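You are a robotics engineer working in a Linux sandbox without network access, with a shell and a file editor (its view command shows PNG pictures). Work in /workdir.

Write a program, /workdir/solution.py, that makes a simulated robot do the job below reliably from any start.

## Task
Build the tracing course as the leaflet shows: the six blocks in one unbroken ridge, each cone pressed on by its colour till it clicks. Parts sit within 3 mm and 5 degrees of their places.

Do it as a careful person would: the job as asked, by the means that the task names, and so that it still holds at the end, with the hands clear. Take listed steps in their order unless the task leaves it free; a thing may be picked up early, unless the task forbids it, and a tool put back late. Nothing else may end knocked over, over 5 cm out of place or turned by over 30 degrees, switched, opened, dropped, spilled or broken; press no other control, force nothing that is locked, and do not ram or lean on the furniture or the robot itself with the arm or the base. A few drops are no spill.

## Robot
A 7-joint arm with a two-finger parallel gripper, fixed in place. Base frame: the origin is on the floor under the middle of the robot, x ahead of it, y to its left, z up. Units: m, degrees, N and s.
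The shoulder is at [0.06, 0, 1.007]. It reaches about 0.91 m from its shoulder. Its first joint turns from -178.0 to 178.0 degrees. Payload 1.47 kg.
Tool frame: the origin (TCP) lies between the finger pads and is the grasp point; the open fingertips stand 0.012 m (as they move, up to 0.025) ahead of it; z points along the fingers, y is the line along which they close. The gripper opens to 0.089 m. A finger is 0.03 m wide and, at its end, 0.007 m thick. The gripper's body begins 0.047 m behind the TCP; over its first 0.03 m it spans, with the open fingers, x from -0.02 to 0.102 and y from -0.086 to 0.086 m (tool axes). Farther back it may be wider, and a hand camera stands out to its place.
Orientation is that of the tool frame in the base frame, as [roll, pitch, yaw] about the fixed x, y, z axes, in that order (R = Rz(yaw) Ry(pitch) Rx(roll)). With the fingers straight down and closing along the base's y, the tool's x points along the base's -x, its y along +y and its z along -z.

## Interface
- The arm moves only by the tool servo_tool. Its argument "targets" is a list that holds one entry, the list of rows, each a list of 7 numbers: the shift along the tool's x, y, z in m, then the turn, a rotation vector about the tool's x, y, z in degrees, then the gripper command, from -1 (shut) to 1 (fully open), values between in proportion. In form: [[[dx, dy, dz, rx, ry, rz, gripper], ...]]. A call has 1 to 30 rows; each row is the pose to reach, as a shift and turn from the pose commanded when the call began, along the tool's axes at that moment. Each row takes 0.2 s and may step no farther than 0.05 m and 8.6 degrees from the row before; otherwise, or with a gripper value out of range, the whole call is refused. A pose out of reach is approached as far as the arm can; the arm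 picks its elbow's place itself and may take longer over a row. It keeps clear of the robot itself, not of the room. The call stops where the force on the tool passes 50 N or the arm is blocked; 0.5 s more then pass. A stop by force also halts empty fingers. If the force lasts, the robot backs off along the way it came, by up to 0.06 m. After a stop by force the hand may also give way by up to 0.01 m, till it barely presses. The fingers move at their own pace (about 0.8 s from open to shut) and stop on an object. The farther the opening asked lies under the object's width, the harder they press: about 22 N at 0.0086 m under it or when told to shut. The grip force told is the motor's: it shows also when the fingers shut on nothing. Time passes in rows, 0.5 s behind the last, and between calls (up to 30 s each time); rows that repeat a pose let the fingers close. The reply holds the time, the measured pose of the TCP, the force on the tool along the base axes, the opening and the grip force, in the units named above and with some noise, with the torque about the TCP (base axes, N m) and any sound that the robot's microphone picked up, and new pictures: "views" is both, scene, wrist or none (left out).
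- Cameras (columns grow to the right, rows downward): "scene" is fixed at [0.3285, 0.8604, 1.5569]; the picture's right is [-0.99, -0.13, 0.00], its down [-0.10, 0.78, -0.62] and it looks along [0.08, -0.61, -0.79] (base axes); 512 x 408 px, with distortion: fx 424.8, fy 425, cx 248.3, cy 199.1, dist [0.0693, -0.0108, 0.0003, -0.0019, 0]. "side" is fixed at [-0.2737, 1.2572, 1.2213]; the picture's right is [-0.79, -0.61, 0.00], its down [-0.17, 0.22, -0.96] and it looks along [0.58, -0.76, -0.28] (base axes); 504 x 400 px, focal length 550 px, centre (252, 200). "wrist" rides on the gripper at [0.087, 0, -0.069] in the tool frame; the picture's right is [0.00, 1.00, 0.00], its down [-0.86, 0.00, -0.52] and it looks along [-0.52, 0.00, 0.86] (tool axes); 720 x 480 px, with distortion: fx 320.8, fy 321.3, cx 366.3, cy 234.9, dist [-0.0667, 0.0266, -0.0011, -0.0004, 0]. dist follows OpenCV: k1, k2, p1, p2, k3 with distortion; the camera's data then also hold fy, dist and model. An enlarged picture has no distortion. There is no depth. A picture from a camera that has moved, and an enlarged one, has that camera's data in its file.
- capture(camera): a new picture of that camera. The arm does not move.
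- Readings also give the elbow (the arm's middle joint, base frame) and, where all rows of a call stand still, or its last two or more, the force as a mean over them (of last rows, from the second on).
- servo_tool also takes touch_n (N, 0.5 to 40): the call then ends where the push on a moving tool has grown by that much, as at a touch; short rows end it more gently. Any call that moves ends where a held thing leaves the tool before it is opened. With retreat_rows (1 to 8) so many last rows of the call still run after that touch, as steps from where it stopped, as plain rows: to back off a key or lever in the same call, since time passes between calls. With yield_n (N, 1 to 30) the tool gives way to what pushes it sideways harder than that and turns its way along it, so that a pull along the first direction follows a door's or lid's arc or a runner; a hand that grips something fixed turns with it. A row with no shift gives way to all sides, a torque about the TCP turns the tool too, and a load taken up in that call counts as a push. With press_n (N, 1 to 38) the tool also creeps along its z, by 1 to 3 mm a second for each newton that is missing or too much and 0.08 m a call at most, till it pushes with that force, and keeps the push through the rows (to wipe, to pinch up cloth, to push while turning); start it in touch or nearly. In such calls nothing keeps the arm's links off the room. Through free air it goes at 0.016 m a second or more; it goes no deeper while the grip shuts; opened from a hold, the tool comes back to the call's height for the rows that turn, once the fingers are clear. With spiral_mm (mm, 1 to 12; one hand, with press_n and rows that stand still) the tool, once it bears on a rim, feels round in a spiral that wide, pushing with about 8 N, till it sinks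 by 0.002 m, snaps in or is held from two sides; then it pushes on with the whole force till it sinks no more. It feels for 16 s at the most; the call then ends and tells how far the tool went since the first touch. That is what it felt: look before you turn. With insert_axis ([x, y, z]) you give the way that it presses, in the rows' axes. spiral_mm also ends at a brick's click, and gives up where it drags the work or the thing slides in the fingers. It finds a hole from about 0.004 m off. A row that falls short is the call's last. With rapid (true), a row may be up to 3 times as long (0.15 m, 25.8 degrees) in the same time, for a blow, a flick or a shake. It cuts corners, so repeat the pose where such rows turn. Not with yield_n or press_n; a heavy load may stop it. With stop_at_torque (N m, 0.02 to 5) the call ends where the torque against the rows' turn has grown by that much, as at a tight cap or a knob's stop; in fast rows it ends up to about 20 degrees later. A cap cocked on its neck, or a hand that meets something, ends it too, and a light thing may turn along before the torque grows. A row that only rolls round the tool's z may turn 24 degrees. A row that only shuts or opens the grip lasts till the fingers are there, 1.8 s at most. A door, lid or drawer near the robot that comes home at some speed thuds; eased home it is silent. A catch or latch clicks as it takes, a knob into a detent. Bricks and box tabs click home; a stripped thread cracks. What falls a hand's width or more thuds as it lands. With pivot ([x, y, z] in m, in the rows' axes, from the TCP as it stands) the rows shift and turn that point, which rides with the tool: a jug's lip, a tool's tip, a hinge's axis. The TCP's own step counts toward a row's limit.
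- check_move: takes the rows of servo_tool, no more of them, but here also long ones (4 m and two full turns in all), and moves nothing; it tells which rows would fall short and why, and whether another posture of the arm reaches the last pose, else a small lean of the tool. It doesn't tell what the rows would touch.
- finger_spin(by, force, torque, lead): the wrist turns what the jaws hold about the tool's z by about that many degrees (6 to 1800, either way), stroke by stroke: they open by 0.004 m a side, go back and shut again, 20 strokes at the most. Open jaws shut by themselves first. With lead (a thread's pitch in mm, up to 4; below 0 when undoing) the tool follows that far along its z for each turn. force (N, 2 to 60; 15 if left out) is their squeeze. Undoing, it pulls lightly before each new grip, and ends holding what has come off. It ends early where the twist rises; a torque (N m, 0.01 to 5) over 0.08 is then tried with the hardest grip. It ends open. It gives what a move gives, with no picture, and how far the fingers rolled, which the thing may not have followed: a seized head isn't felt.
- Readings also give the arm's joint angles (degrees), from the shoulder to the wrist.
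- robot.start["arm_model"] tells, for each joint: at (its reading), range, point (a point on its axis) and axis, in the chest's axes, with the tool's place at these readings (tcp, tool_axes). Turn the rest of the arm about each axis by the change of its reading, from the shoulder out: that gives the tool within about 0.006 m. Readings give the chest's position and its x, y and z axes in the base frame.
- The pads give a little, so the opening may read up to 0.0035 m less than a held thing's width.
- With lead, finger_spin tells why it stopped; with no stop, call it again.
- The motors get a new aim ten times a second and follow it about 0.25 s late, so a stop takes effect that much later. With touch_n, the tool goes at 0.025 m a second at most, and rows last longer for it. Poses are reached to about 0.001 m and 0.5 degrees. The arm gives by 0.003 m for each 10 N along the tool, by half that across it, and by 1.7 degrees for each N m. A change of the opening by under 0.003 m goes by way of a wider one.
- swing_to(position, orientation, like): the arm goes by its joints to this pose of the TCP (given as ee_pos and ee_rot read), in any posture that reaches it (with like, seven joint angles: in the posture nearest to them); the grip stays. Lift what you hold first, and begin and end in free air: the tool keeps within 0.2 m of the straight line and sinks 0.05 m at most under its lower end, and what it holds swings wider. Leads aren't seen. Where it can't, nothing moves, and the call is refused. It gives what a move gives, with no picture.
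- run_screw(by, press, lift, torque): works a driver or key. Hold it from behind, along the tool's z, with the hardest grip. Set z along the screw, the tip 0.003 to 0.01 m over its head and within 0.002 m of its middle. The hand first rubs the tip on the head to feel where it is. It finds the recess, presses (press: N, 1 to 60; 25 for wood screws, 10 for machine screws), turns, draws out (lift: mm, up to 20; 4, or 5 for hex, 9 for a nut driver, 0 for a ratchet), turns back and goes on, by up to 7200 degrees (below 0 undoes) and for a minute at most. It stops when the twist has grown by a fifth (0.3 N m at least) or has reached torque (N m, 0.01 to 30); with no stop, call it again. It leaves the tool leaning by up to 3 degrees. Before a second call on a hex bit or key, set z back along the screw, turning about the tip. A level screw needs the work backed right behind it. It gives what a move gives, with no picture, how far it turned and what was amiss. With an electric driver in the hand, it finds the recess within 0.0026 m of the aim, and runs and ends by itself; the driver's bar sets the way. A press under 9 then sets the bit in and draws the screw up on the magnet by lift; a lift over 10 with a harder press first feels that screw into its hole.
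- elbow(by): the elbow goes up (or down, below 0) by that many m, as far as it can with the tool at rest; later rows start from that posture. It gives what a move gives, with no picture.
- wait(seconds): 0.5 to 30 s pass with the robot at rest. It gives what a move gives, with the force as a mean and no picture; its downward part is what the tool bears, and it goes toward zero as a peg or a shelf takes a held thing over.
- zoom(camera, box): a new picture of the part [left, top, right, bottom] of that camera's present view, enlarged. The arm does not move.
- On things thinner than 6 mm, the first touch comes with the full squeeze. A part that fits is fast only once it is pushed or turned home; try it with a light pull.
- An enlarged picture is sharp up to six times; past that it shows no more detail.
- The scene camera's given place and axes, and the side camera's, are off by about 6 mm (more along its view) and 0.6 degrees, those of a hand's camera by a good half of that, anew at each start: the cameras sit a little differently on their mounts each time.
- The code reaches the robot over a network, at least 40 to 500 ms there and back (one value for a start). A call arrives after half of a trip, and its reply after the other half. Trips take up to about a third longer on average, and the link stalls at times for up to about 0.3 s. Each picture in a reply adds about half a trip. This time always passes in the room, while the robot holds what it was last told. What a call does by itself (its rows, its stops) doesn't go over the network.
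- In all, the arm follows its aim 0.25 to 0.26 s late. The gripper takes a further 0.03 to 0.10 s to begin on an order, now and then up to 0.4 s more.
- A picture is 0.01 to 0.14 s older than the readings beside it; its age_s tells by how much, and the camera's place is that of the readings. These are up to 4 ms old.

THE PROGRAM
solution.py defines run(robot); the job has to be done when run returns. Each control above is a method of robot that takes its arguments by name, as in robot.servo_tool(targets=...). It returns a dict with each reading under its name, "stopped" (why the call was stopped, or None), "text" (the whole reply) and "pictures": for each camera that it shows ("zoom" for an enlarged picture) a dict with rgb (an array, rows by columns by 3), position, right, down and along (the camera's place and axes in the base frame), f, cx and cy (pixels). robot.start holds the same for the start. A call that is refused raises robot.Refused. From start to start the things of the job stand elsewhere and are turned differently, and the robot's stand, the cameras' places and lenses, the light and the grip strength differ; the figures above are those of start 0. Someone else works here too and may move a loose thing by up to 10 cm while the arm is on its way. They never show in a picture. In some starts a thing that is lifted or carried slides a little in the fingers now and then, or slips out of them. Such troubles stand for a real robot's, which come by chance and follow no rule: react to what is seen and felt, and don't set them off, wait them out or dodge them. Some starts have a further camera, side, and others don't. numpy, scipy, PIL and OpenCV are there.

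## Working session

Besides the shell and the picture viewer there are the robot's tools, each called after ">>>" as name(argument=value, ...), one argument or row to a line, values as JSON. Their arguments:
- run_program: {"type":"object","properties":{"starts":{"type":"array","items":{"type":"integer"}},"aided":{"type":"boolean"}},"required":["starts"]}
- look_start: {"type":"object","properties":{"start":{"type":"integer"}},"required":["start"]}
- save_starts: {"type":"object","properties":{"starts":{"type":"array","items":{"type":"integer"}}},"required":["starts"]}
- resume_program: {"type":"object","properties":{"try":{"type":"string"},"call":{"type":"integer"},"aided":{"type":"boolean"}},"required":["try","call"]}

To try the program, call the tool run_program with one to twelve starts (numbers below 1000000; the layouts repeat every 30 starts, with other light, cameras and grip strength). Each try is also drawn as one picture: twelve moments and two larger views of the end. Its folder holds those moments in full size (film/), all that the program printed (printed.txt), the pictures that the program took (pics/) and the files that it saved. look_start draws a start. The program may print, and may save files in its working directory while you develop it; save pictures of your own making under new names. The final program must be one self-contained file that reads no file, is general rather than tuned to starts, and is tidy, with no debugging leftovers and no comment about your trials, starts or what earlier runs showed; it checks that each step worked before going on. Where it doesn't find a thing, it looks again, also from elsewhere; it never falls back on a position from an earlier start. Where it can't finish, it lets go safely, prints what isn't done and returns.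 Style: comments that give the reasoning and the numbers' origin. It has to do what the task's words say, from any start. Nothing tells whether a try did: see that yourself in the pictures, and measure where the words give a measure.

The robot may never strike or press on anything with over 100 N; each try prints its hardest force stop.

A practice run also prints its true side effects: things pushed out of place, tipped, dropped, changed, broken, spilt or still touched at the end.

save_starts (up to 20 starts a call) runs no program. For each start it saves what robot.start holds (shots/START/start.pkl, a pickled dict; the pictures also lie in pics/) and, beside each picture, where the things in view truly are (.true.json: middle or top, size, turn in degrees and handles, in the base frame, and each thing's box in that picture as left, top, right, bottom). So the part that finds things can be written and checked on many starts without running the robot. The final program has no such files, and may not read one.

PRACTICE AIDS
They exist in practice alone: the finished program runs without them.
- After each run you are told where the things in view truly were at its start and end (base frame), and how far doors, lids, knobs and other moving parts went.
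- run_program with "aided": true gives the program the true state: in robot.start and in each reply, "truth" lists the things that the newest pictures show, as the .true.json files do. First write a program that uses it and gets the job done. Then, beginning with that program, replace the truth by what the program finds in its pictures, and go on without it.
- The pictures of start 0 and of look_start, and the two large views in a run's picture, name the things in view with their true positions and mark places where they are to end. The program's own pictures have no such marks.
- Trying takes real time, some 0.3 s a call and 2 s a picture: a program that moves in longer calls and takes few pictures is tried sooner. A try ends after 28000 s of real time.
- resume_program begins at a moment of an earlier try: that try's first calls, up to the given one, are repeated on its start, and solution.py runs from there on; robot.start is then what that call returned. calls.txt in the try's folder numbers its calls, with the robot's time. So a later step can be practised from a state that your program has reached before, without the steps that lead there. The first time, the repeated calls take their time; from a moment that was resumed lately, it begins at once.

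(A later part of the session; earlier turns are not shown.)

```bash
cd /workdir; cat > solution.py <<'EOF'
import numpy as np, cv2, pickle
from scipy.spatial.transform import Rotation as Ro
def run(robot):
    def sv(n,p):
        cv2.imwrite(n+'.png', p['rgb'][:,:,::-1]); print(n,{k:(v if k!='rgb' else v.shape) for k,v in p.items()})
    r=robot.zoom(camera='side',box=[50,120,240,280]); sv('z_side',r['pictures']['zoom']); print(r['text'])
    r=robot.zoom(camera='scene',box=[0,80,200,350]); sv('z_scene',r['pictures']['zoom'])
    r=robot.zoom(camera='scene',box=[180,140,310,230]); sv('z_base',r['pictures']['zoom'])
    r=robot.swing_to(position=[0.50,0.38,0.98],orientation=[180,-25,180]); print(r['text'])
    r=robot.capture(camera='wrist'); sv('w1',r['pictures']['wrist'])
    r=robot.swing_to(position=[0.50,0.38,0.98],orientation=[180,25,180]); print(r['text'])
    r=robot.capture(camera='wrist'); sv('w2',r['pictures']['wrist'])
    r=robot.swing_to(position=[0.436,0.15,0.87],orientation=[180,0,90]); print(r['text'])
    r=robot.capture(camera='wrist'); sv('w3',r['pictures']['wrist'])
    r=robot.zoom(camera='wrist',box=[240,160,480,320]); sv('w3z',r['pictures']['zoom'])
EOF
```

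```text
(no output)
```

>>> run_program(
  starts=[0],
  aided=true,
)

```text
start 0: the program ran to its end; ended at 10 s after 10 calls; force stops 0; side effects: none; picture: runs/003_start0/film.png
truly, at the start (base frame, m): course base middle [0.436, 0.131, 0.751], turned 6.0 degrees; ramp block middle [0.248, 0.218, 0.769], turned -143.0 degrees; arch block middle [0.505, 0.392, 0.775], turned -82.0 degrees; step block middle [0.326, 0.582, 0.754], turned 93.0 degrees; hollow block middle [0.483, 0.206, 0.777], turned 18.0 degrees; peak block middle [0.251, 0.378, 0.781], turned 66.0 degrees; wave block middle [0.521, 0.274, 0.769], turned 17.0 degrees; start cone middle [0.542, 0.545, 0.762], turned -115.0 degrees; finish cone middle [0.412, 0.278, 0.774], turned -16.0 degrees; course kit board middle [0.4, 0.35, 0.746], turned -90.0 degrees
truly, at the end (base frame, m): course base middle [0.436, 0.131, 0.751], turned 6.0 degrees; ramp block middle [0.248, 0.218, 0.769], turned -143.0 degrees; arch block middle [0.505, 0.392, 0.775], turned -82.0 degrees; step block middle [0.326, 0.582, 0.754], turned 93.0 degrees; hollow block middle [0.483, 0.206, 0.777], turned 18.0 degrees; peak block middle [0.251, 0.378, 0.781], turned 66.0 degrees; wave block middle [0.521, 0.274, 0.769], turned 17.0 degrees; start cone middle [0.542, 0.545, 0.762], turned -115.0 degrees; finish cone middle [0.412, 0.278, 0.774], turned -16.0 degrees; course kit board middle [0.4, 0.35, 0.746], turned -90.0 degrees; course leaflet middle [0.719, 0.387, 0.873], turned -99.0 degrees; green t-shirt middle [0.59, -0.193, 0.765]
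.7, 'cy': 260.2, 'age_s': 0.077, 'rgb': (410, 512, 3)}
time_s: 4.0
ee_pos: [0.4991, 0.3806, 0.9795]
ee_rot: [179.8, -25.0, -179.8]
contact_force: [-0.7, -0.2, -0.3]
torque: [-0.02, -0.02, 0.01]
finger_gap: 0.089
grasp_force: 0.0
joint angles: [20.8, 47.8, 29.9, 49.2, -4.3, 105.4, -135.3]
elbow: [0.282, 0.1141, 1.1712]
chest position: [0.0003, -0.0001, 1.0072]
chest axes: [[1.0, 0.0, 0.0], [0.0, 1.0, 0.0], [0.0, 0.0, 1.0]]
w1 {'position': array([0.4501, 0.3795, 1.0792]), 'right': array([-0.0026,  1.    ,  0.0025]), 'down': array([0.9941, 0.0023, 0.1086]), 'along': array([ 0.1086,  0.0028, -0.9941]), 'f': 320.8, 'cx': 366.3, 'cy': 234.9, 'fy': 321.3, 'dist': array([-0.0667,  0.0266, -0.0011, -0.0004,  0.    ]), 'model': 'radial', 'age_s': 0.048, 'rgb': (480, 720, 3)}
time_s: 7.2
ee_pos: [0.5006, 0.3799, 0.9798]
ee_rot: [180.0, 25.1, -179.8]
contact_force: [-0.5, 0.1, 0.2]
torque: [0.0, 0.02, -0.02]
finger_gap: 0.089
grasp_force: 0.1
joint angles: [36.9, 9.4, 9.6, 109.8, -27.3, 46.2, -117.4]
elbow: [0.1331, 0.0678, 1.287]
chest position: [0.0003, -0.0001, 1.0072]
chest axes: [[1.0, 0.0, 0.0], [0.0, 1.0, 0.0], [0.0, 0.0, 1.0]]
w2 {'position': array([0.3926, 0.3792, 1.0061]), 'right': array([-2.1e-03,  1.0e+00, -5.0e-04]), 'down': array([0.5553, 0.0017, 0.8317]), 'along': array([ 0.8317,  0.0014, -0.5553]), 'f': 320.8, 'cx': 366.3, 'cy': 234.9, 'fy': 321.3, 'dist': array([-0.0667,  0.0266, -0.0011, -0.0004,  0.    ]), 'model': 'radial', 'age_s': 0.021, 'rgb': (480, 720, 3)}
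time_s: 9.5
ee_pos: [0.4356, 0.1494, 0.8702]
ee_rot: [179.9, -0.1, 90.0]
contact_force: [-0.7, -0.2, 0.4]
torque: [0.01, -0.03, 0.03]
finger_gap: 0.089
grasp_force: 0.0
joint angles: [13.2, -4.4, 8.5, 139.2, 1.0, 45.1, -69.1]
elbow: [0.0885, 0.0136, 1.3009]
chest position: [0.0003, -0.0002, 1.0072]
chest axes: [[1.0, -0.0001, 0.0], [0.0001, 1.0, 0.0001], [0.0, -0.0001, 1.0]]
w3 {'position': array([0.4356, 0.2357, 0.9398]), 'right': array([1.0e+00, 8.0e-04, 1.7e-03]), 'down': array([-2.000e-04, -8.558e-01,  5.173e-01]), 'along': array([ 0.0018, -0.5173, -0.8558]), 'f': 320.8, 'cx': 366.3, 'cy': 234.9, 'fy': 321.3, 'dist': array([-0.0667,  0.0266, -0.0011, -0.0004,  0.    ]), 'model': 'radial', 'age_s': 0.029, 'rgb': (480, 720, 3)}
w3z {'position': array([0.4358, 0.2358, 0.9398]), 'right': array([1.    , 0.0018, 0.0017]), 'down': array([ 8.000e-04, -8.555e-01,  5.178e-01]), 'along': array([ 0.0024, -0.5178, -0.8555]), 'f': 949.0, 'cx': 378.9, 'cy': 225.3, 'age_s': 0.029, 'rgb': (482, 720, 3)}
```

```bash
cd /workdir; ls -R runs/003_start0; cat runs/003_start0/calls.txt
```

```text
runs/003_start0:
calls.txt
film
film.png
pics
printed.txt
solution.py
w1.png
w2.png
w3.png
w3z.png
z_base.png
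z_scene.png
z_side.png

runs/003_start0/film:
00_0s.png
01_0s.png
02_0s.png
03_7s.png
04_7s.png
05_7s.png
06_7s.png
07_7s.png
08_7s.png
09_10s.png
10_10s.png
11_10s.png

runs/003_start0/pics:
000_scene.json
000_scene.png
000_side.json
000_side.png
000_wrist.json
000_wrist.png
001_zoom.json
001_zoom.png
002_zoom.json
002_zoom.png
003_zoom.json
003_zoom.png
005_wrist.json
005_wrist.png
008_wrist.json
008_wrist.png
010_wrist.json
010_wrist.png
011_zoom.json
011_zoom.png
1 0.2 s zoom
2 0.5 s zoom
3 0.9 s zoom
4 4.0 s swing_to
5 4.2 s capture
6 7.2 s swing_to
7 7.5 s capture
8 9.5 s swing_to
9 9.8 s capture
10 10.2 s zoom
```

View /workdir/runs/003_start0/w2.png

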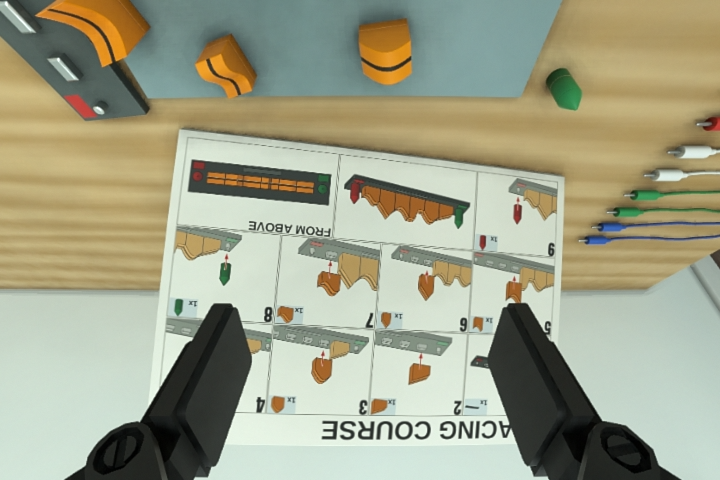

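View /workdir/runs/003_start0/z_side.png

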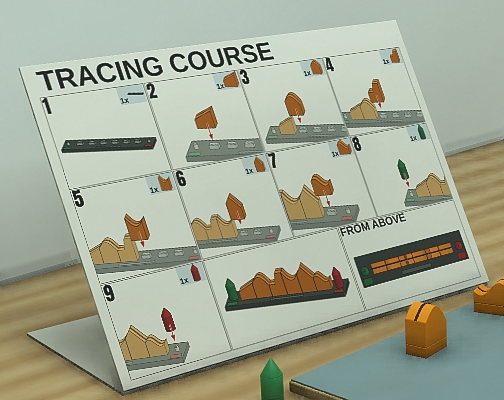

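View /workdir/runs/003_start0/w3.png

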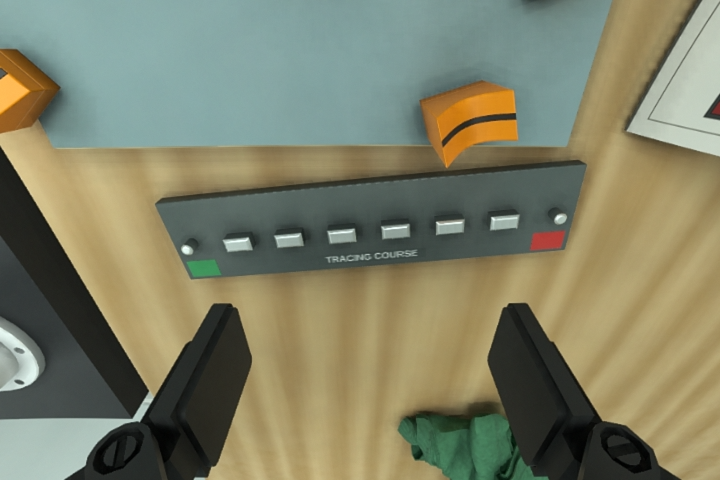

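View /workdir/runs/003_start0/w3z.png

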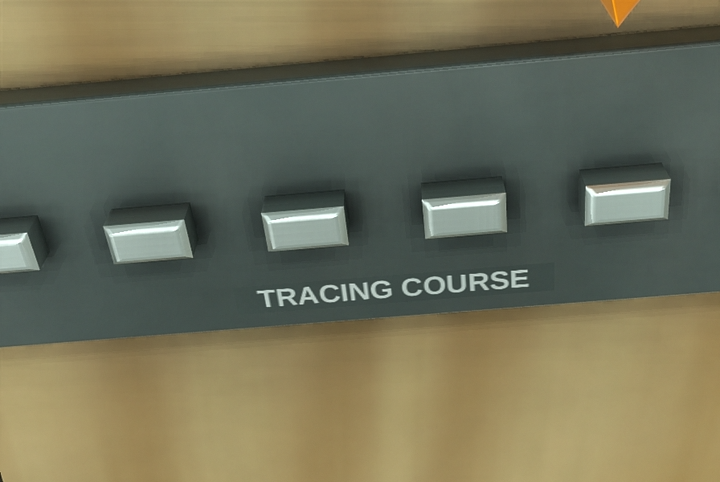

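View /workdir/runs/003_start0/film.png

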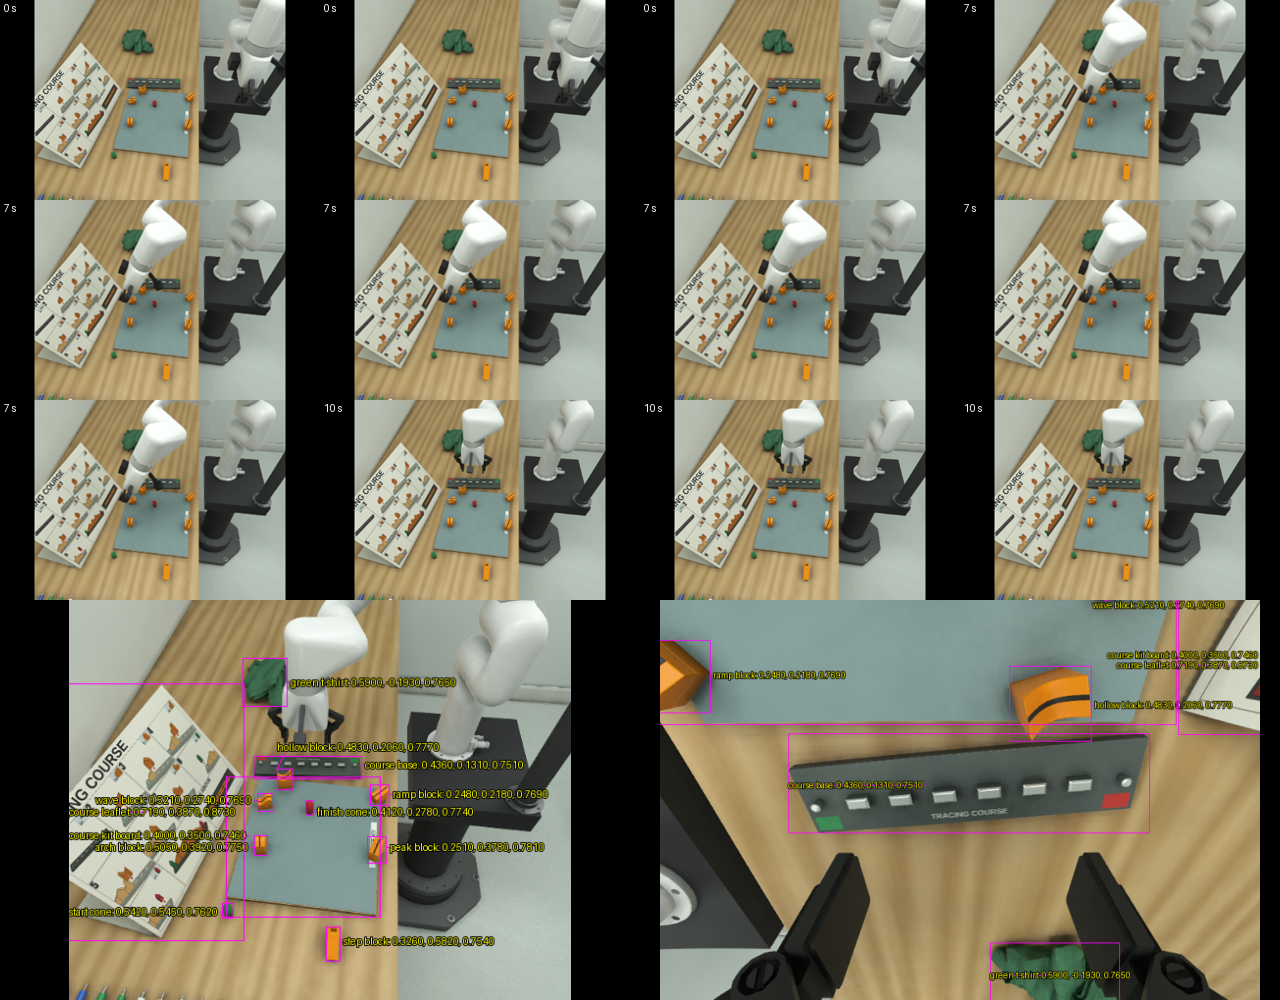

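```bash
cd /workdir; cat > solution.py <<'EOF'
import numpy as np, cv2, pickle
from scipy.spatial.transform import Rotation as Ro
def run(robot):
    def sv(n,p,flip=False):
        im=p['rgb'][:,:,::-1]
        cv2.imwrite(n+'.png', im[::-1,::-1] if flip else im)
    r=robot.swing_to(position=[0.50,0.38,1.0],orientation=[180,35,180]); print(r['text'])
    r=robot.capture(camera='wrist'); sv('w2',r['pictures']['wrist'],True)
    r=robot.swing_to(position=[0.56,0.39,0.94],orientation=[180,30,171]); print(r['text'])
    r=robot.capture(camera='wrist'); sv('w3',r['pictures']['wrist'],True)
    for i,b in enumerate([[120,20,360,180],[240,20,480,180],[400,20,640,180],[120,140,360,300],[360,140,600,300]]):
        r=robot.zoom(camera='wrist',box=b); sv('a%d'%i,r['pictures']['zoom'],True)
    r=robot.swing_to(position=[0.56,0.39,1.06],orientation=[180,40,171]); print(r['text'])
    r=robot.capture(camera='wrist'); sv('w4',r['pictures']['wrist'],True)
    for i,b in enumerate([[130,140,370,300],[360,140,600,300]]):
        r=robot.zoom(camera='wrist',box=b); sv('b%d'%i,r['pictures']['zoom'],True)
EOF
```

```text
(no output)
```

>>> run_program(
  starts=[0],
  aided=true,
)

```text
start 0: the program ran to its end; ended at 10 s after 13 calls; force stops 0; side effects: none; picture: runs/004_start0/film.png
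truly, at the start (base frame, m): course base middle [0.436, 0.131, 0.751], turned 6.0 degrees; ramp block middle [0.248, 0.218, 0.769], turned -143.0 degrees; arch block middle [0.505, 0.392, 0.775], turned -82.0 degrees; step block middle [0.326, 0.582, 0.754], turned 93.0 degrees; hollow block middle [0.483, 0.206, 0.777], turned 18.0 degrees; peak block middle [0.251, 0.378, 0.781], turned 66.0 degrees; wave block middle [0.521, 0.274, 0.769], turned 17.0 degrees; start cone middle [0.542, 0.545, 0.762], turned -115.0 degrees; finish cone middle [0.412, 0.278, 0.774], turned -16.0 degrees; course kit board middle [0.4, 0.35, 0.746], turned -90.0 degrees
truly, at the end (base frame, m): course base middle [0.436, 0.131, 0.751], turned 6.0 degrees; ramp block middle [0.248, 0.218, 0.769], turned -143.0 degrees; arch block middle [0.505, 0.392, 0.775], turned -82.0 degrees; step block middle [0.326, 0.582, 0.754], turned 93.0 degrees; hollow block middle [0.483, 0.206, 0.777], turned 18.0 degrees; peak block middle [0.251, 0.378, 0.781], turned 66.0 degrees; wave block middle [0.521, 0.274, 0.769], turned 17.0 degrees; start cone middle [0.542, 0.545, 0.762], turned -115.0 degrees; finish cone middle [0.412, 0.278, 0.774], turned -16.0 degrees; course leaflet middle [0.719, 0.387, 0.873], turned -99.0 degrees; course kit board middle [0.4, 0.35, 0.746], turned -90.0 degrees
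time_s: 2.4
ee_pos: [0.4996, 0.38, 0.9999]
ee_rot: [179.7, 35.0, 179.9]
contact_force: [-0.7, -0.2, -0.3]
torque: [-0.02, -0.02, 0.01]
finger_gap: 0.089
grasp_force: 0.0
joint angles: [58.9, 5.5, -11.8, 114.8, -37.9, 40.9, -107.6]
elbow: [0.11, 0.0641, 1.2952]
chest position: [0.0003, -0.0001, 1.0072]
chest axes: [[1.0, 0.0, 0.0], [0.0, 1.0, 0.0], [0.0, 0.0, 1.0]]
time_s: 4.8
ee_pos: [0.5596, 0.3895, 0.9404]
ee_rot: [179.9, 30.1, 170.9]
contact_force: [-0.5, 0.1, 0.2]
torque: [0.0, 0.02, -0.02]
finger_gap: 0.089
grasp_force: 0.1
joint angles: [49.5, 21.4, -6.3, 101.0, -32.0, 43.3, -106.1]
elbow: [0.1641, 0.1168, 1.26]
chest position: [0.0003, -0.0001, 1.0072]
chest axes: [[1.0, 0.0, 0.0], [0.0, 1.0, 0.0], [0.0, 0.0, 1.0]]
time_s: 9.0
ee_pos: [0.5604, 0.3902, 1.0596]
ee_rot: [179.9, 40.0, 170.9]
contact_force: [-0.4, -0.1, 0.4]
torque: [0.01, 0.01, 0.02]
finger_gap: 0.089
grasp_force: 0.0
joint angles: [52.8, 13.7, -6.5, 96.1, -39.9, 52.7, -104.2]
elbow: [0.1385, 0.0916, 1.2769]
chest position: [0.0003, -0.0001, 1.0072]
chest axes: [[1.0, 0.0, 0.0], [0.0, 1.0, 0.0], [0.0, 0.0, 1.0]]
```

```bash
cd /workdir/runs/004_start0; python3 -c "
import cv2,numpy as np
ims=[cv2.resize(cv2.imread(n+'.png'),(720,480)) for n in ['w3','w4','a2','a0','a4','a3']]
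cv2.imwrite('/workdir/w/m.png',np.vstack([np.hstack(ims[i:i+2]) for i in (0,2,4)]))
"
```

```text
(no output)
```

View /workdir/w/m.png

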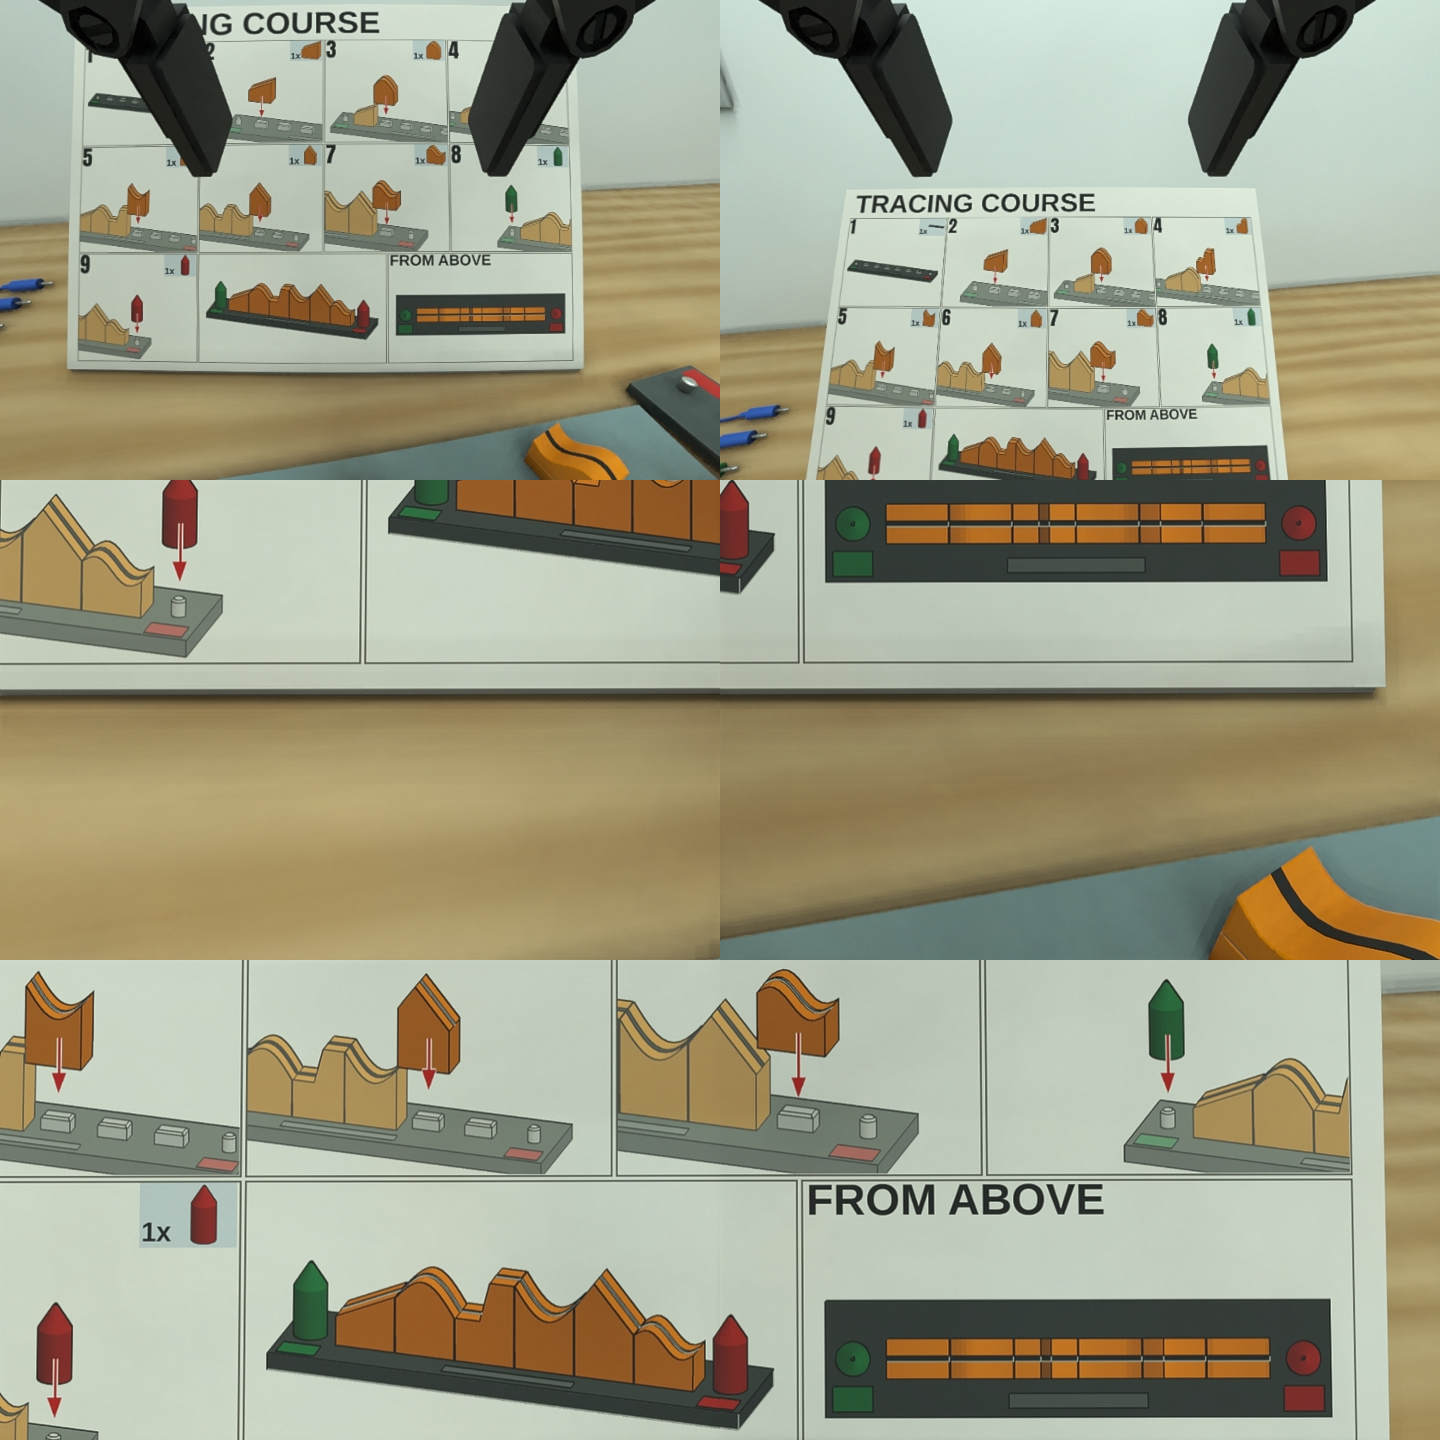

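```bash
cd /workdir; python3 -c "
import cv2,numpy as np,pickle
for cam,sz in (('scene',(400,320)),('side',(400,320))):
  for part in range(2):
    ims=[]
    for i in range(15*part,15*part+15):
        s=pickle.load(open(f'shots/{i}/start.pkl','rb'))
        im=cv2.resize(s['pictures'][cam]['rgb'][:,:,::-1],sz,interpolation=cv2.INTER_AREA)
        cv2.putText(im,str(i),(5,25),0,0.9,(255,0,255),2); ims.append(im)
    ims.append(ims[0]*0)
    cv2.imwrite(f'w/m_{cam}{part}.png',np.vstack([np.hstack(ims[i:i+4]) for i in range(0,16,4)]))
"
```

```text
(no output)
```

View /workdir/w/m_scene0.png

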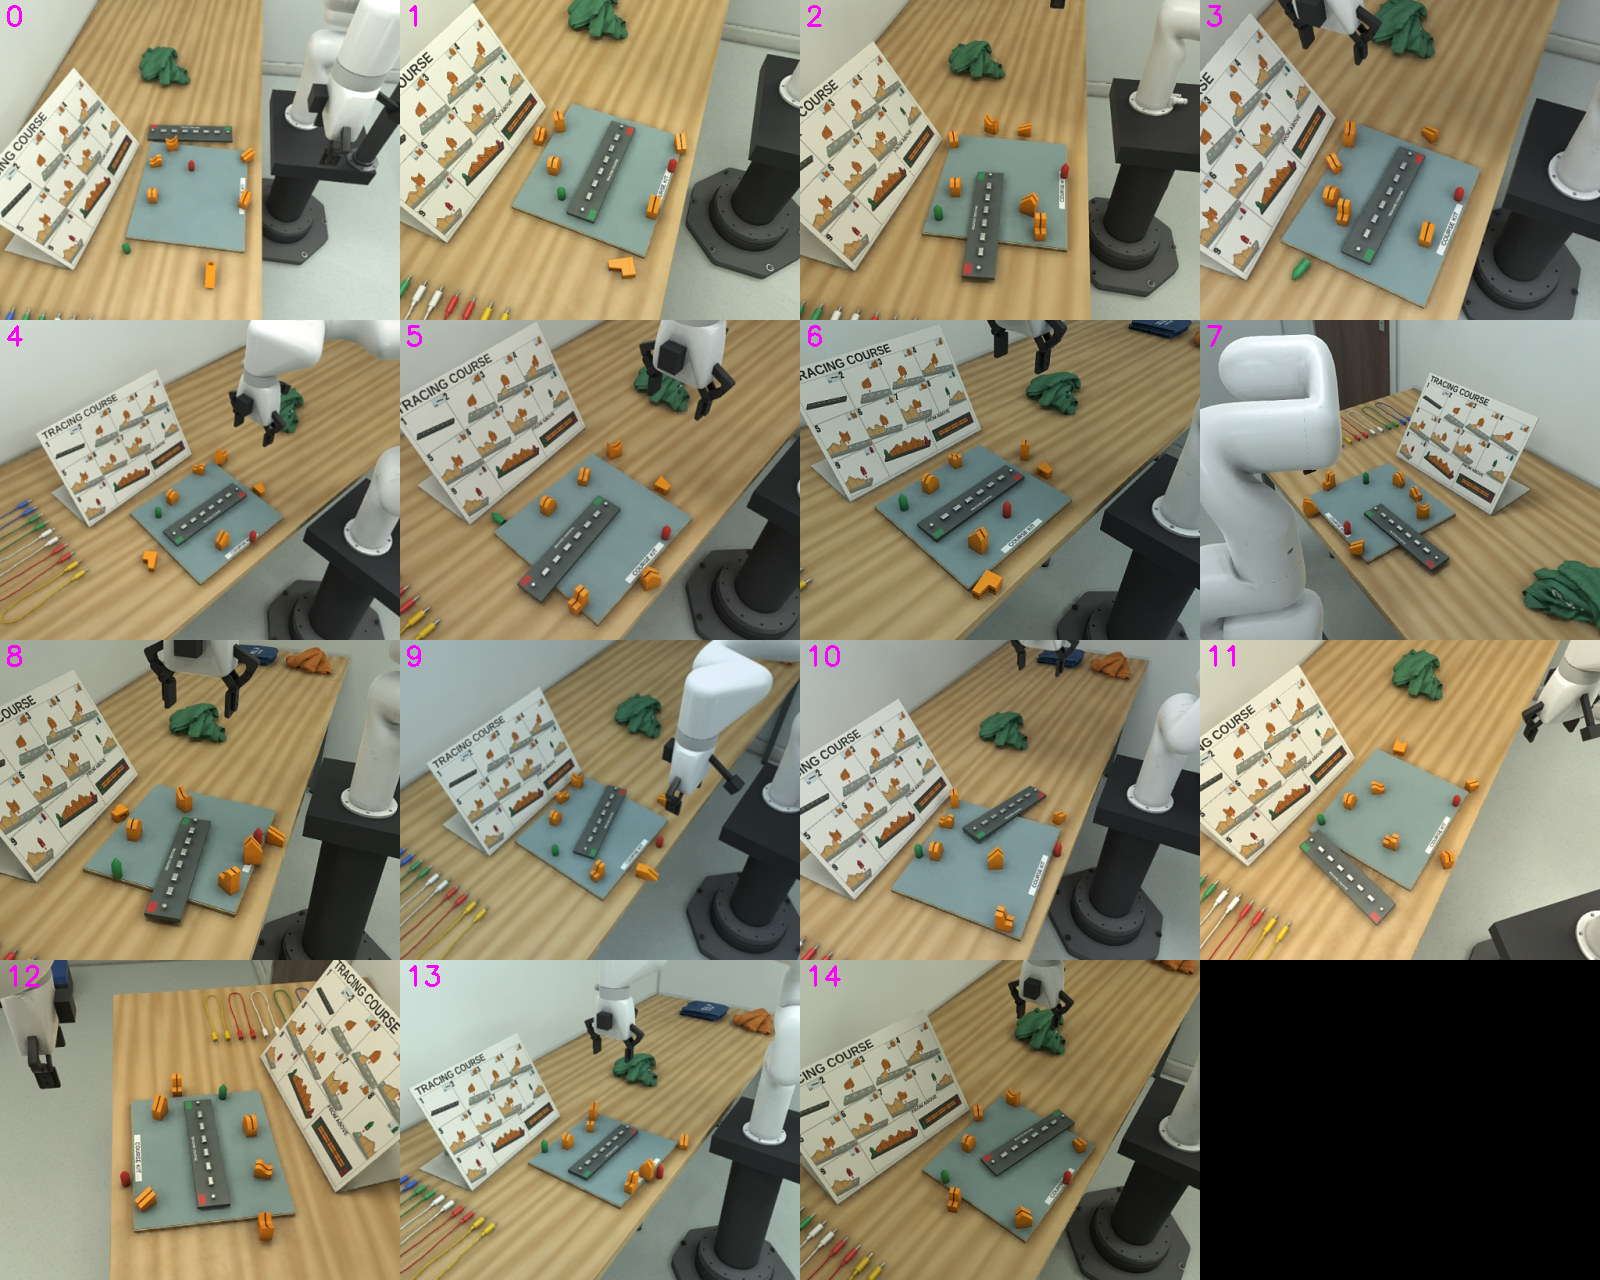

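View /workdir/w/m_scene1.png

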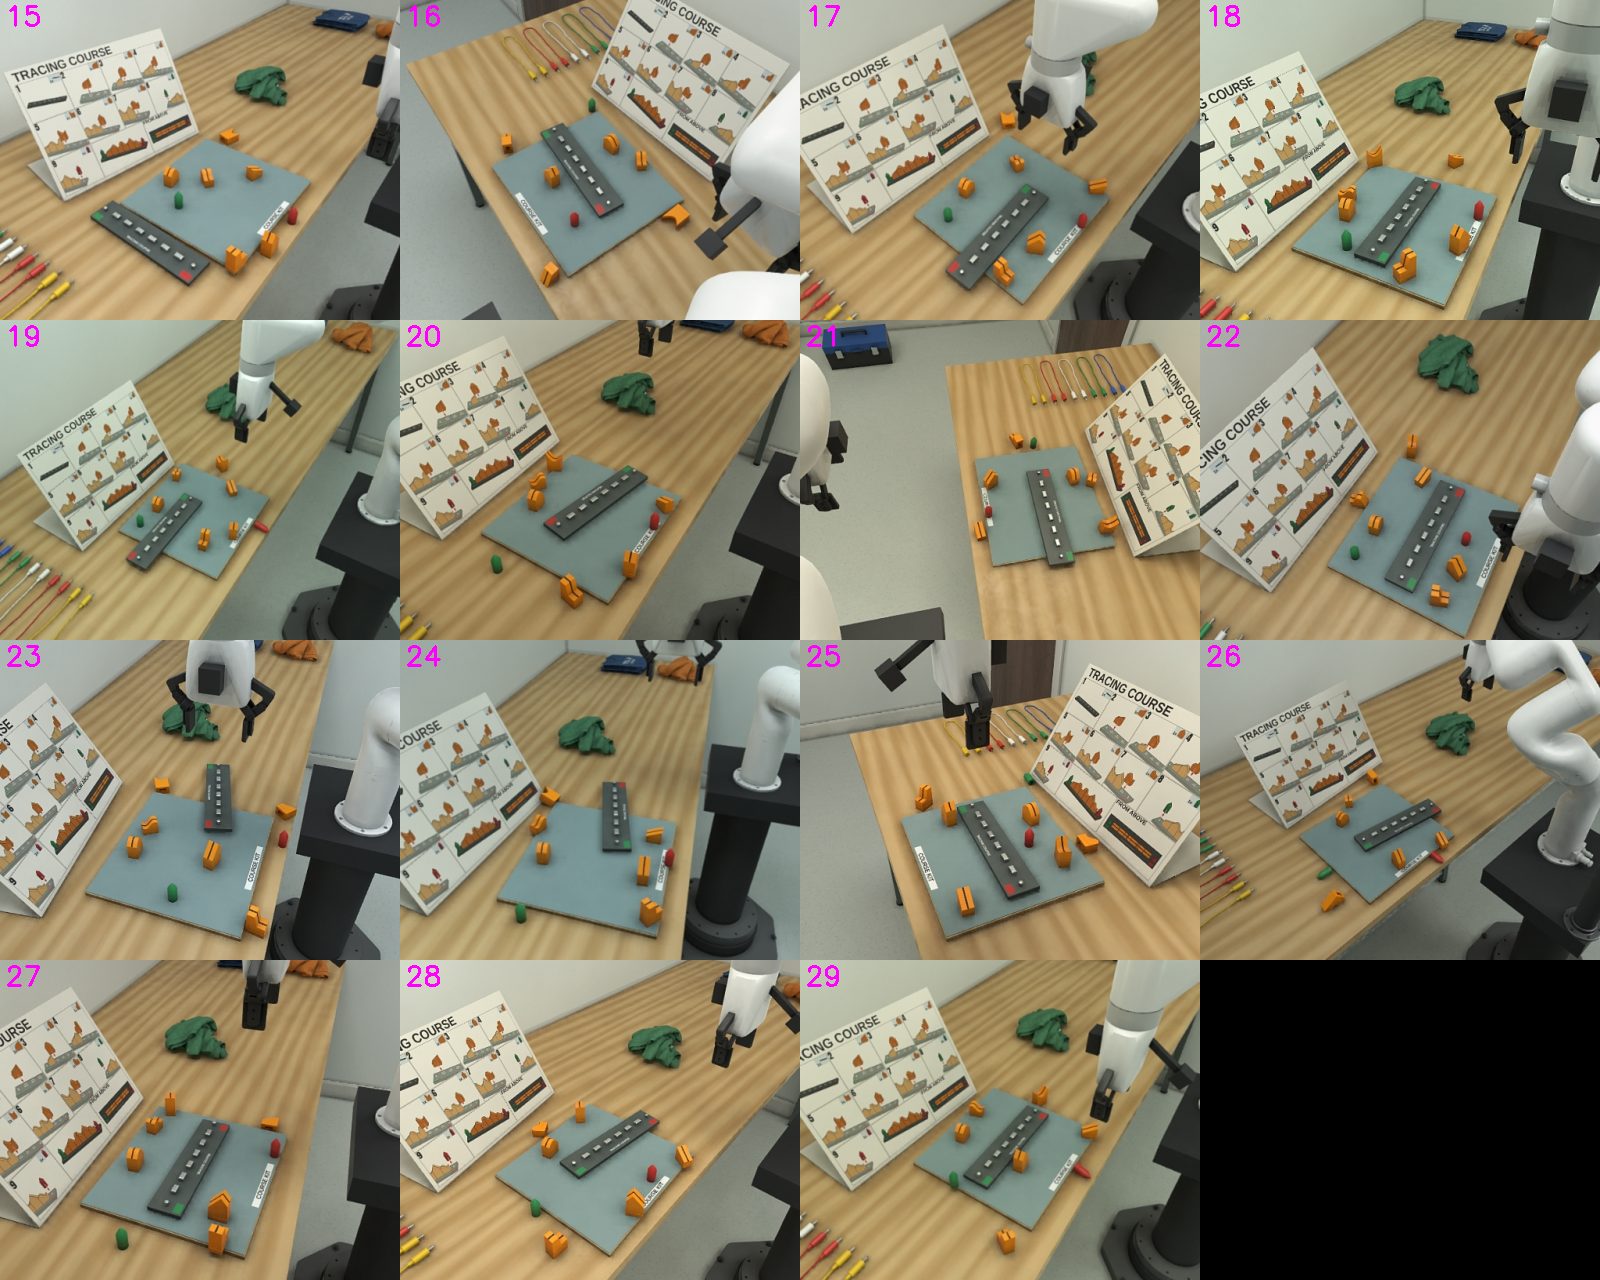

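View /workdir/w/m_side0.png

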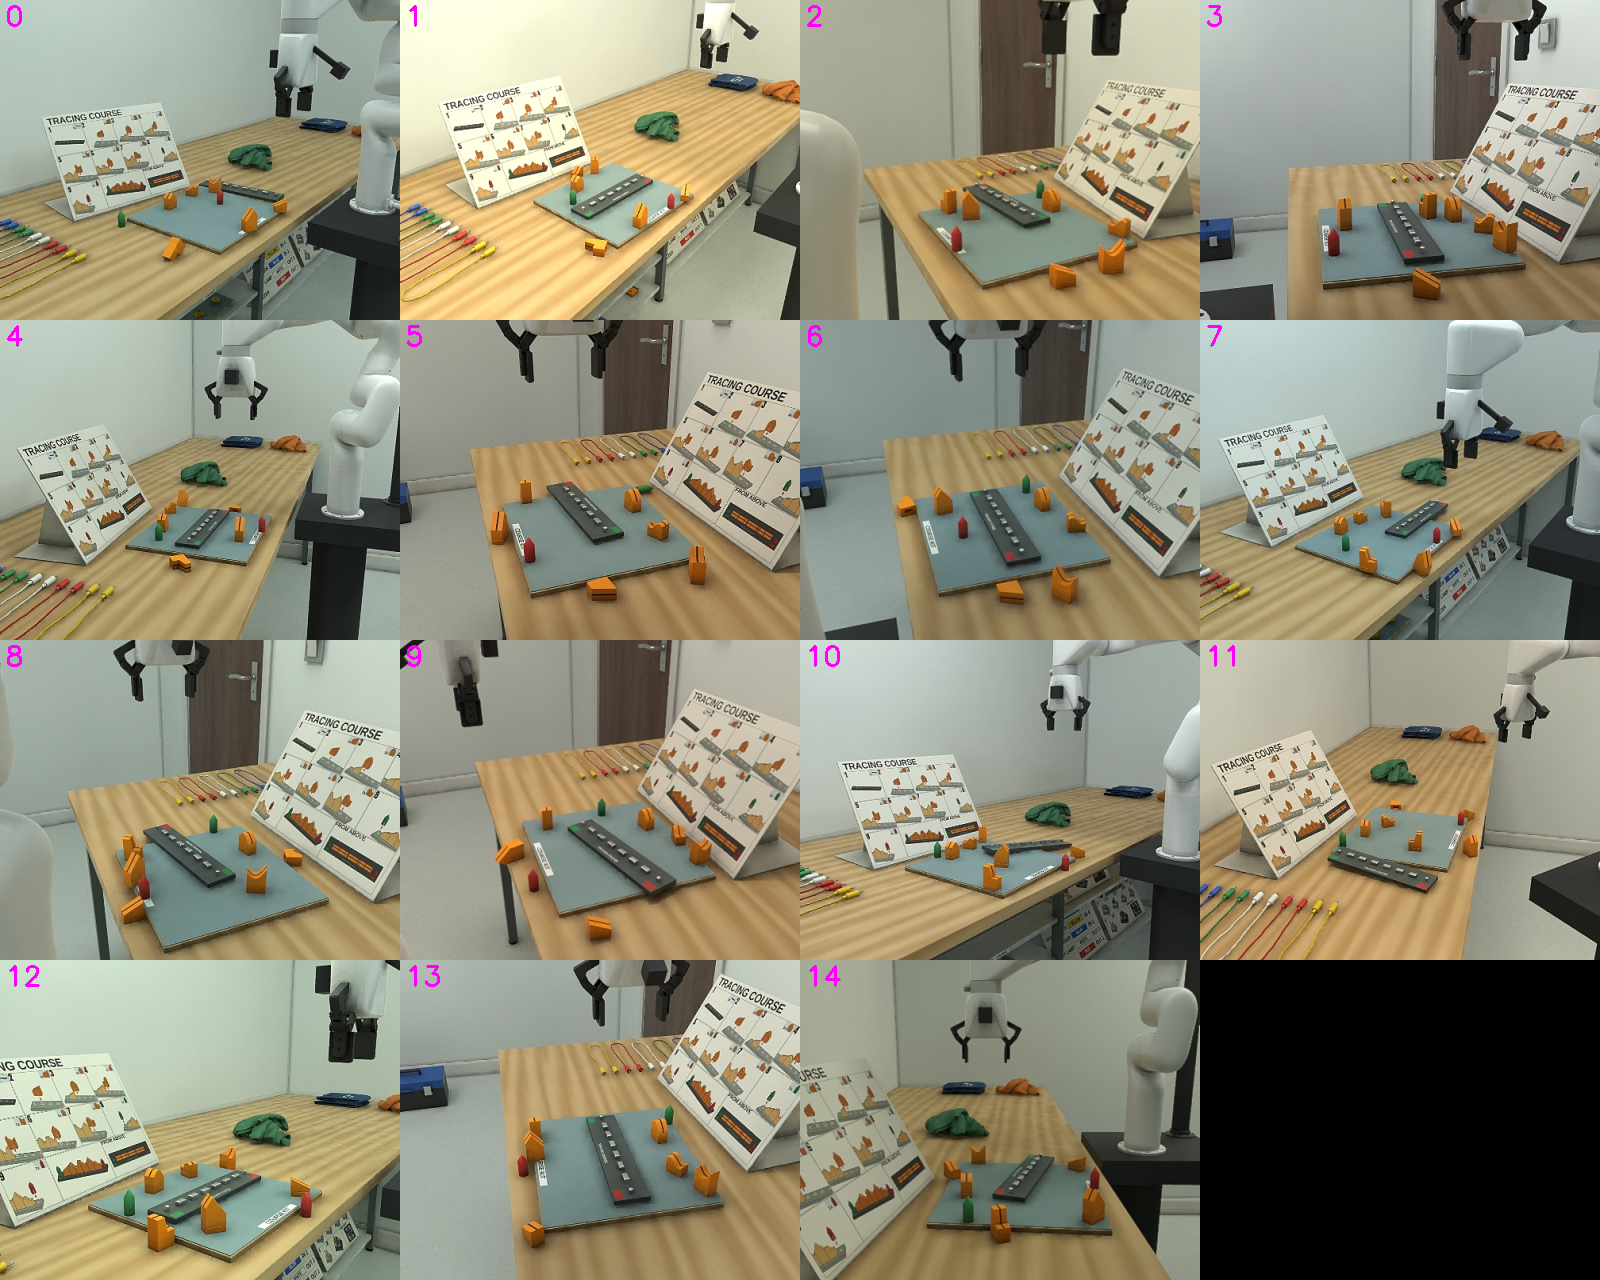

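```bash
cd /workdir; cat > w/dev0.py <<'EOF'
import numpy as np, cv2, pickle
from scipy.spatial.transform import Rotation as Ro
CAMP=np.array([0.087,0,-0.069]); CAMR=np.array([[0,1,0],[-0.8555,0,-0.5179],[-0.5179,0,0.8555]]).T
def view(target,dist,az,off):
    """camera looks at target, heading az (deg), off = angle from straight down"""
    a=np.radians(az); o=np.radians(off)
    h=np.array([np.cos(a),np.sin(a),0]); z=np.array([0,0,1.])
    along=h*np.sin(o)-z*np.cos(o); down=h*np.cos(o)+z*np.sin(o); right=np.cross(down,along)
    R=np.c_[right,down,along]@CAMR.T
    p=np.array(target)-dist*along-R@CAMP
    return p,R
def swing(robot,p,R,**k):
    return robot.swing_to(position=list(map(float,p)),orientation=list(map(float,Ro.from_matrix(R).as_euler('xyz',degrees=True))),**k)
def proj(pic,P):
    R=np.c_[pic['right'],pic['down'],pic['along']]
    q=(np.atleast_2d(P)-pic['position'])@R
    return q[:,:2]/q[:,2:]*pic['f']+[pic['cx'],pic['cy']]
def pose(r): return np.array(r['ee_pos']),Ro.from_euler('xyz',r['ee_rot'],degrees=True).as_matrix()
def move(robot,r,p,R,g,step=0.04,hold=0,**k):
    p0,R0=pose(r); d=R0.T@(np.array(p)-p0); w=Ro.from_matrix(R0.T@R).as_rotvec(degrees=True)
    n=int(max(1,np.ceil(np.linalg.norm(d)/step),np.ceil(np.linalg.norm(w)/8)))
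    rows=[[*map(float,d*i/n),*map(float,w*i/n),g] for i in range(1,n+1)]
    rows+=[rows[-1]]*hold
    return robot.servo_tool(targets=[rows],**k)
def down(yaw): return Ro.from_euler('xyz',[180,0,yaw],degrees=True).as_matrix()
EOF
cat w/dev0.py > solution.py; cat >> solution.py <<'EOF'
def run(robot):
    T={t['name']:t for t in robot.start['truth']} if isinstance(robot.start['truth'],list) else robot.start['truth']
    print(robot.start['truth'])
    D=[]
    for n in ['ramp block','arch block','step block','hollow block','peak block','wave block','start cone','finish cone']:
        t=T[n]
        # face-on heading that points away from the robot
        hs=[t['yaw']+90,t['yaw']-90]
        b=np.degrees(np.arctan2(t['centre'][1],t['centre'][0]))
        az=min(hs,key=lambda h:abs((h-0+180)%360-180)) if 'block' in n else 0
        for da,off in ((0,62),(0,20),(35,45)):
            p,R=view(t['centre'],0.27,az+da,off)
            try: r=swing(robot,p,R)
            except robot.Refused as e: print(n,'refused',e); continue
            robot.wait(seconds=0.5)
            r=robot.zoom(camera='wrist',box=[366-60,235-45,366+60,235+35])
            D.append((n,t,r)); print(n,r['ee_pos'],r['ee_rot'])
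    pickle.dump(D,open('D.pkl','wb'))
EOF
```

```text
(no output)
```

>>> run_program(
  starts=[12],
  aided=true,
)

```text
start 12: the program crashed; ended at 3 s after 3 calls; force stops 0; side effects: none; picture: runs/005_start12/film.png
truly, at the start (base frame, m): course base middle [0.4, 0.5, 0.763], turned -90.0 degrees; ramp block middle [0.27, 0.387, 0.769], turned 30.0 degrees; arch block middle [0.505, 0.542, 0.775], turned -82.0 degrees; step block middle [0.357, 0.685, 0.765], turned 86.0 degrees; hollow block middle [0.488, 0.31, 0.765], turned 87.0 degrees; peak block middle [0.312, 0.613, 0.781], turned -123.0 degrees; wave block middle [0.51, 0.428, 0.769], turned -18.0 degrees; start cone middle [0.462, 0.65, 0.774], turned 105.0 degrees; finish cone middle [0.231, 0.446, 0.762], turned -179.0 degrees; course kit board middle [0.4, 0.5, 0.746], turned -90.0 degrees
truly, at the end (base frame, m): course base middle [0.4, 0.5, 0.763], turned -90.0 degrees; ramp block middle [0.27, 0.387, 0.769], turned 30.0 degrees; arch block middle [0.505, 0.542, 0.775], turned -82.0 degrees; step block middle [0.357, 0.685, 0.765], turned 86.0 degrees; hollow block middle [0.488, 0.31, 0.765], turned 87.0 degrees; peak block middle [0.312, 0.613, 0.781], turned -123.0 degrees; wave block middle [0.51, 0.428, 0.769], turned -18.0 degrees; start cone middle [0.462, 0.65, 0.774], turned 105.0 degrees; finish cone middle [0.231, 0.446, 0.762], turned -179.0 degrees; course kit board middle [0.4, 0.5, 0.746], turned -90.0 degrees
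[{'name': 'course base', 'centre': [0.4, 0.5, 0.763], 'size': [0.276, 0.064, 0.022], 'yaw': -90.0, 'tilt': 0, 'foot_top_z': [0.752, 0.774]}, {'name': 'ramp block', 'centre': [0.27, 0.387, 0.769], 'size': [0.034, 0.022, 0.034], 'yaw': 30.0, 'tilt': 0, 'foot_top_z': [0.752, 0.786]}, {'name': 'arch block', 'centre': [0.505, 0.542, 0.775], 'size': [0.034, 0.022, 0.045], 'yaw': -82.0, 'tilt': 0, 'foot_top_z': [0.752, 0.797]}, {'name': 'step block', 'centre': [0.357, 0.685, 0.765], 'size': [0.034, 0.022, 0.05], 'yaw': 86.0, 'tilt': 0, 'foot_top_z': [0.74, 0.79]}, {'name': 'hollow block', 'centre': [0.488, 0.31, 0.765], 'size': [0.034, 0.022, 0.05], 'yaw': 87.0, 'tilt': 0, 'foot_top_z': [0.74, 0.79]}, {'name': 'peak block', 'centre': [0.312, 0.613, 0.781], 'size': [0.034, 0.022, 0.058], 'yaw': -123.0, 'tilt': 0, 'foot_top_z': [0.752, 0.81]}, {'name': 'wave block', 'centre': [0.51, 0.428, 0.769], 'size': [0.034, 0.022, 0.034], 'yaw': -18.0, 'tilt': 0, 'foot_top_z': [0.752, 0.785]}, {'name': 'start cone', 'centre': [0.462, 0.65, 0.774], 'size': [0.019, 0.019, 0.044], 'yaw': 105.0, 'tilt': 0, 'foot_top_z': [0.752, 0.796]}, {'name': 'finish cone', 'centre': [0.231, 0.446, 0.762], 'size': [0.019, 0.019, 0.044], 'yaw': -179.0, 'tilt': 0, 'foot_top_z': [0.74, 0.784]}, {'name': 'course kit board', 'centre': [0.4, 0.5, 0.746], 'size': [0.33, 0.31, 0.012], 'yaw': -90.0, 'tilt': 0, 'foot_top_z': [0.74, 0.752]}]
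Traceback (most recent call last):
  File "solution.py", line 42, in run
    D.append((n,t,r)); print(n,r['ee_pos'],r['ee_rot'])
                               ~^^^^^^^^^^
KeyError: 'ee_pos'
```

```bash
cd /workdir; python3 - <<'EOF'
s=open('solution.py').read()
s=s.replace("    print(robot.start['truth'])\n","").replace("            robot.wait(seconds=0.5)\n","            r0=robot.wait(seconds=0.5)\n").replace("D.append((n,t,r)); print(n,r['ee_pos'],r['ee_rot'])","D.append((n,t,r0,r))")
open('solution.py','w').write(s)
EOF
```

```text
(no output)
```

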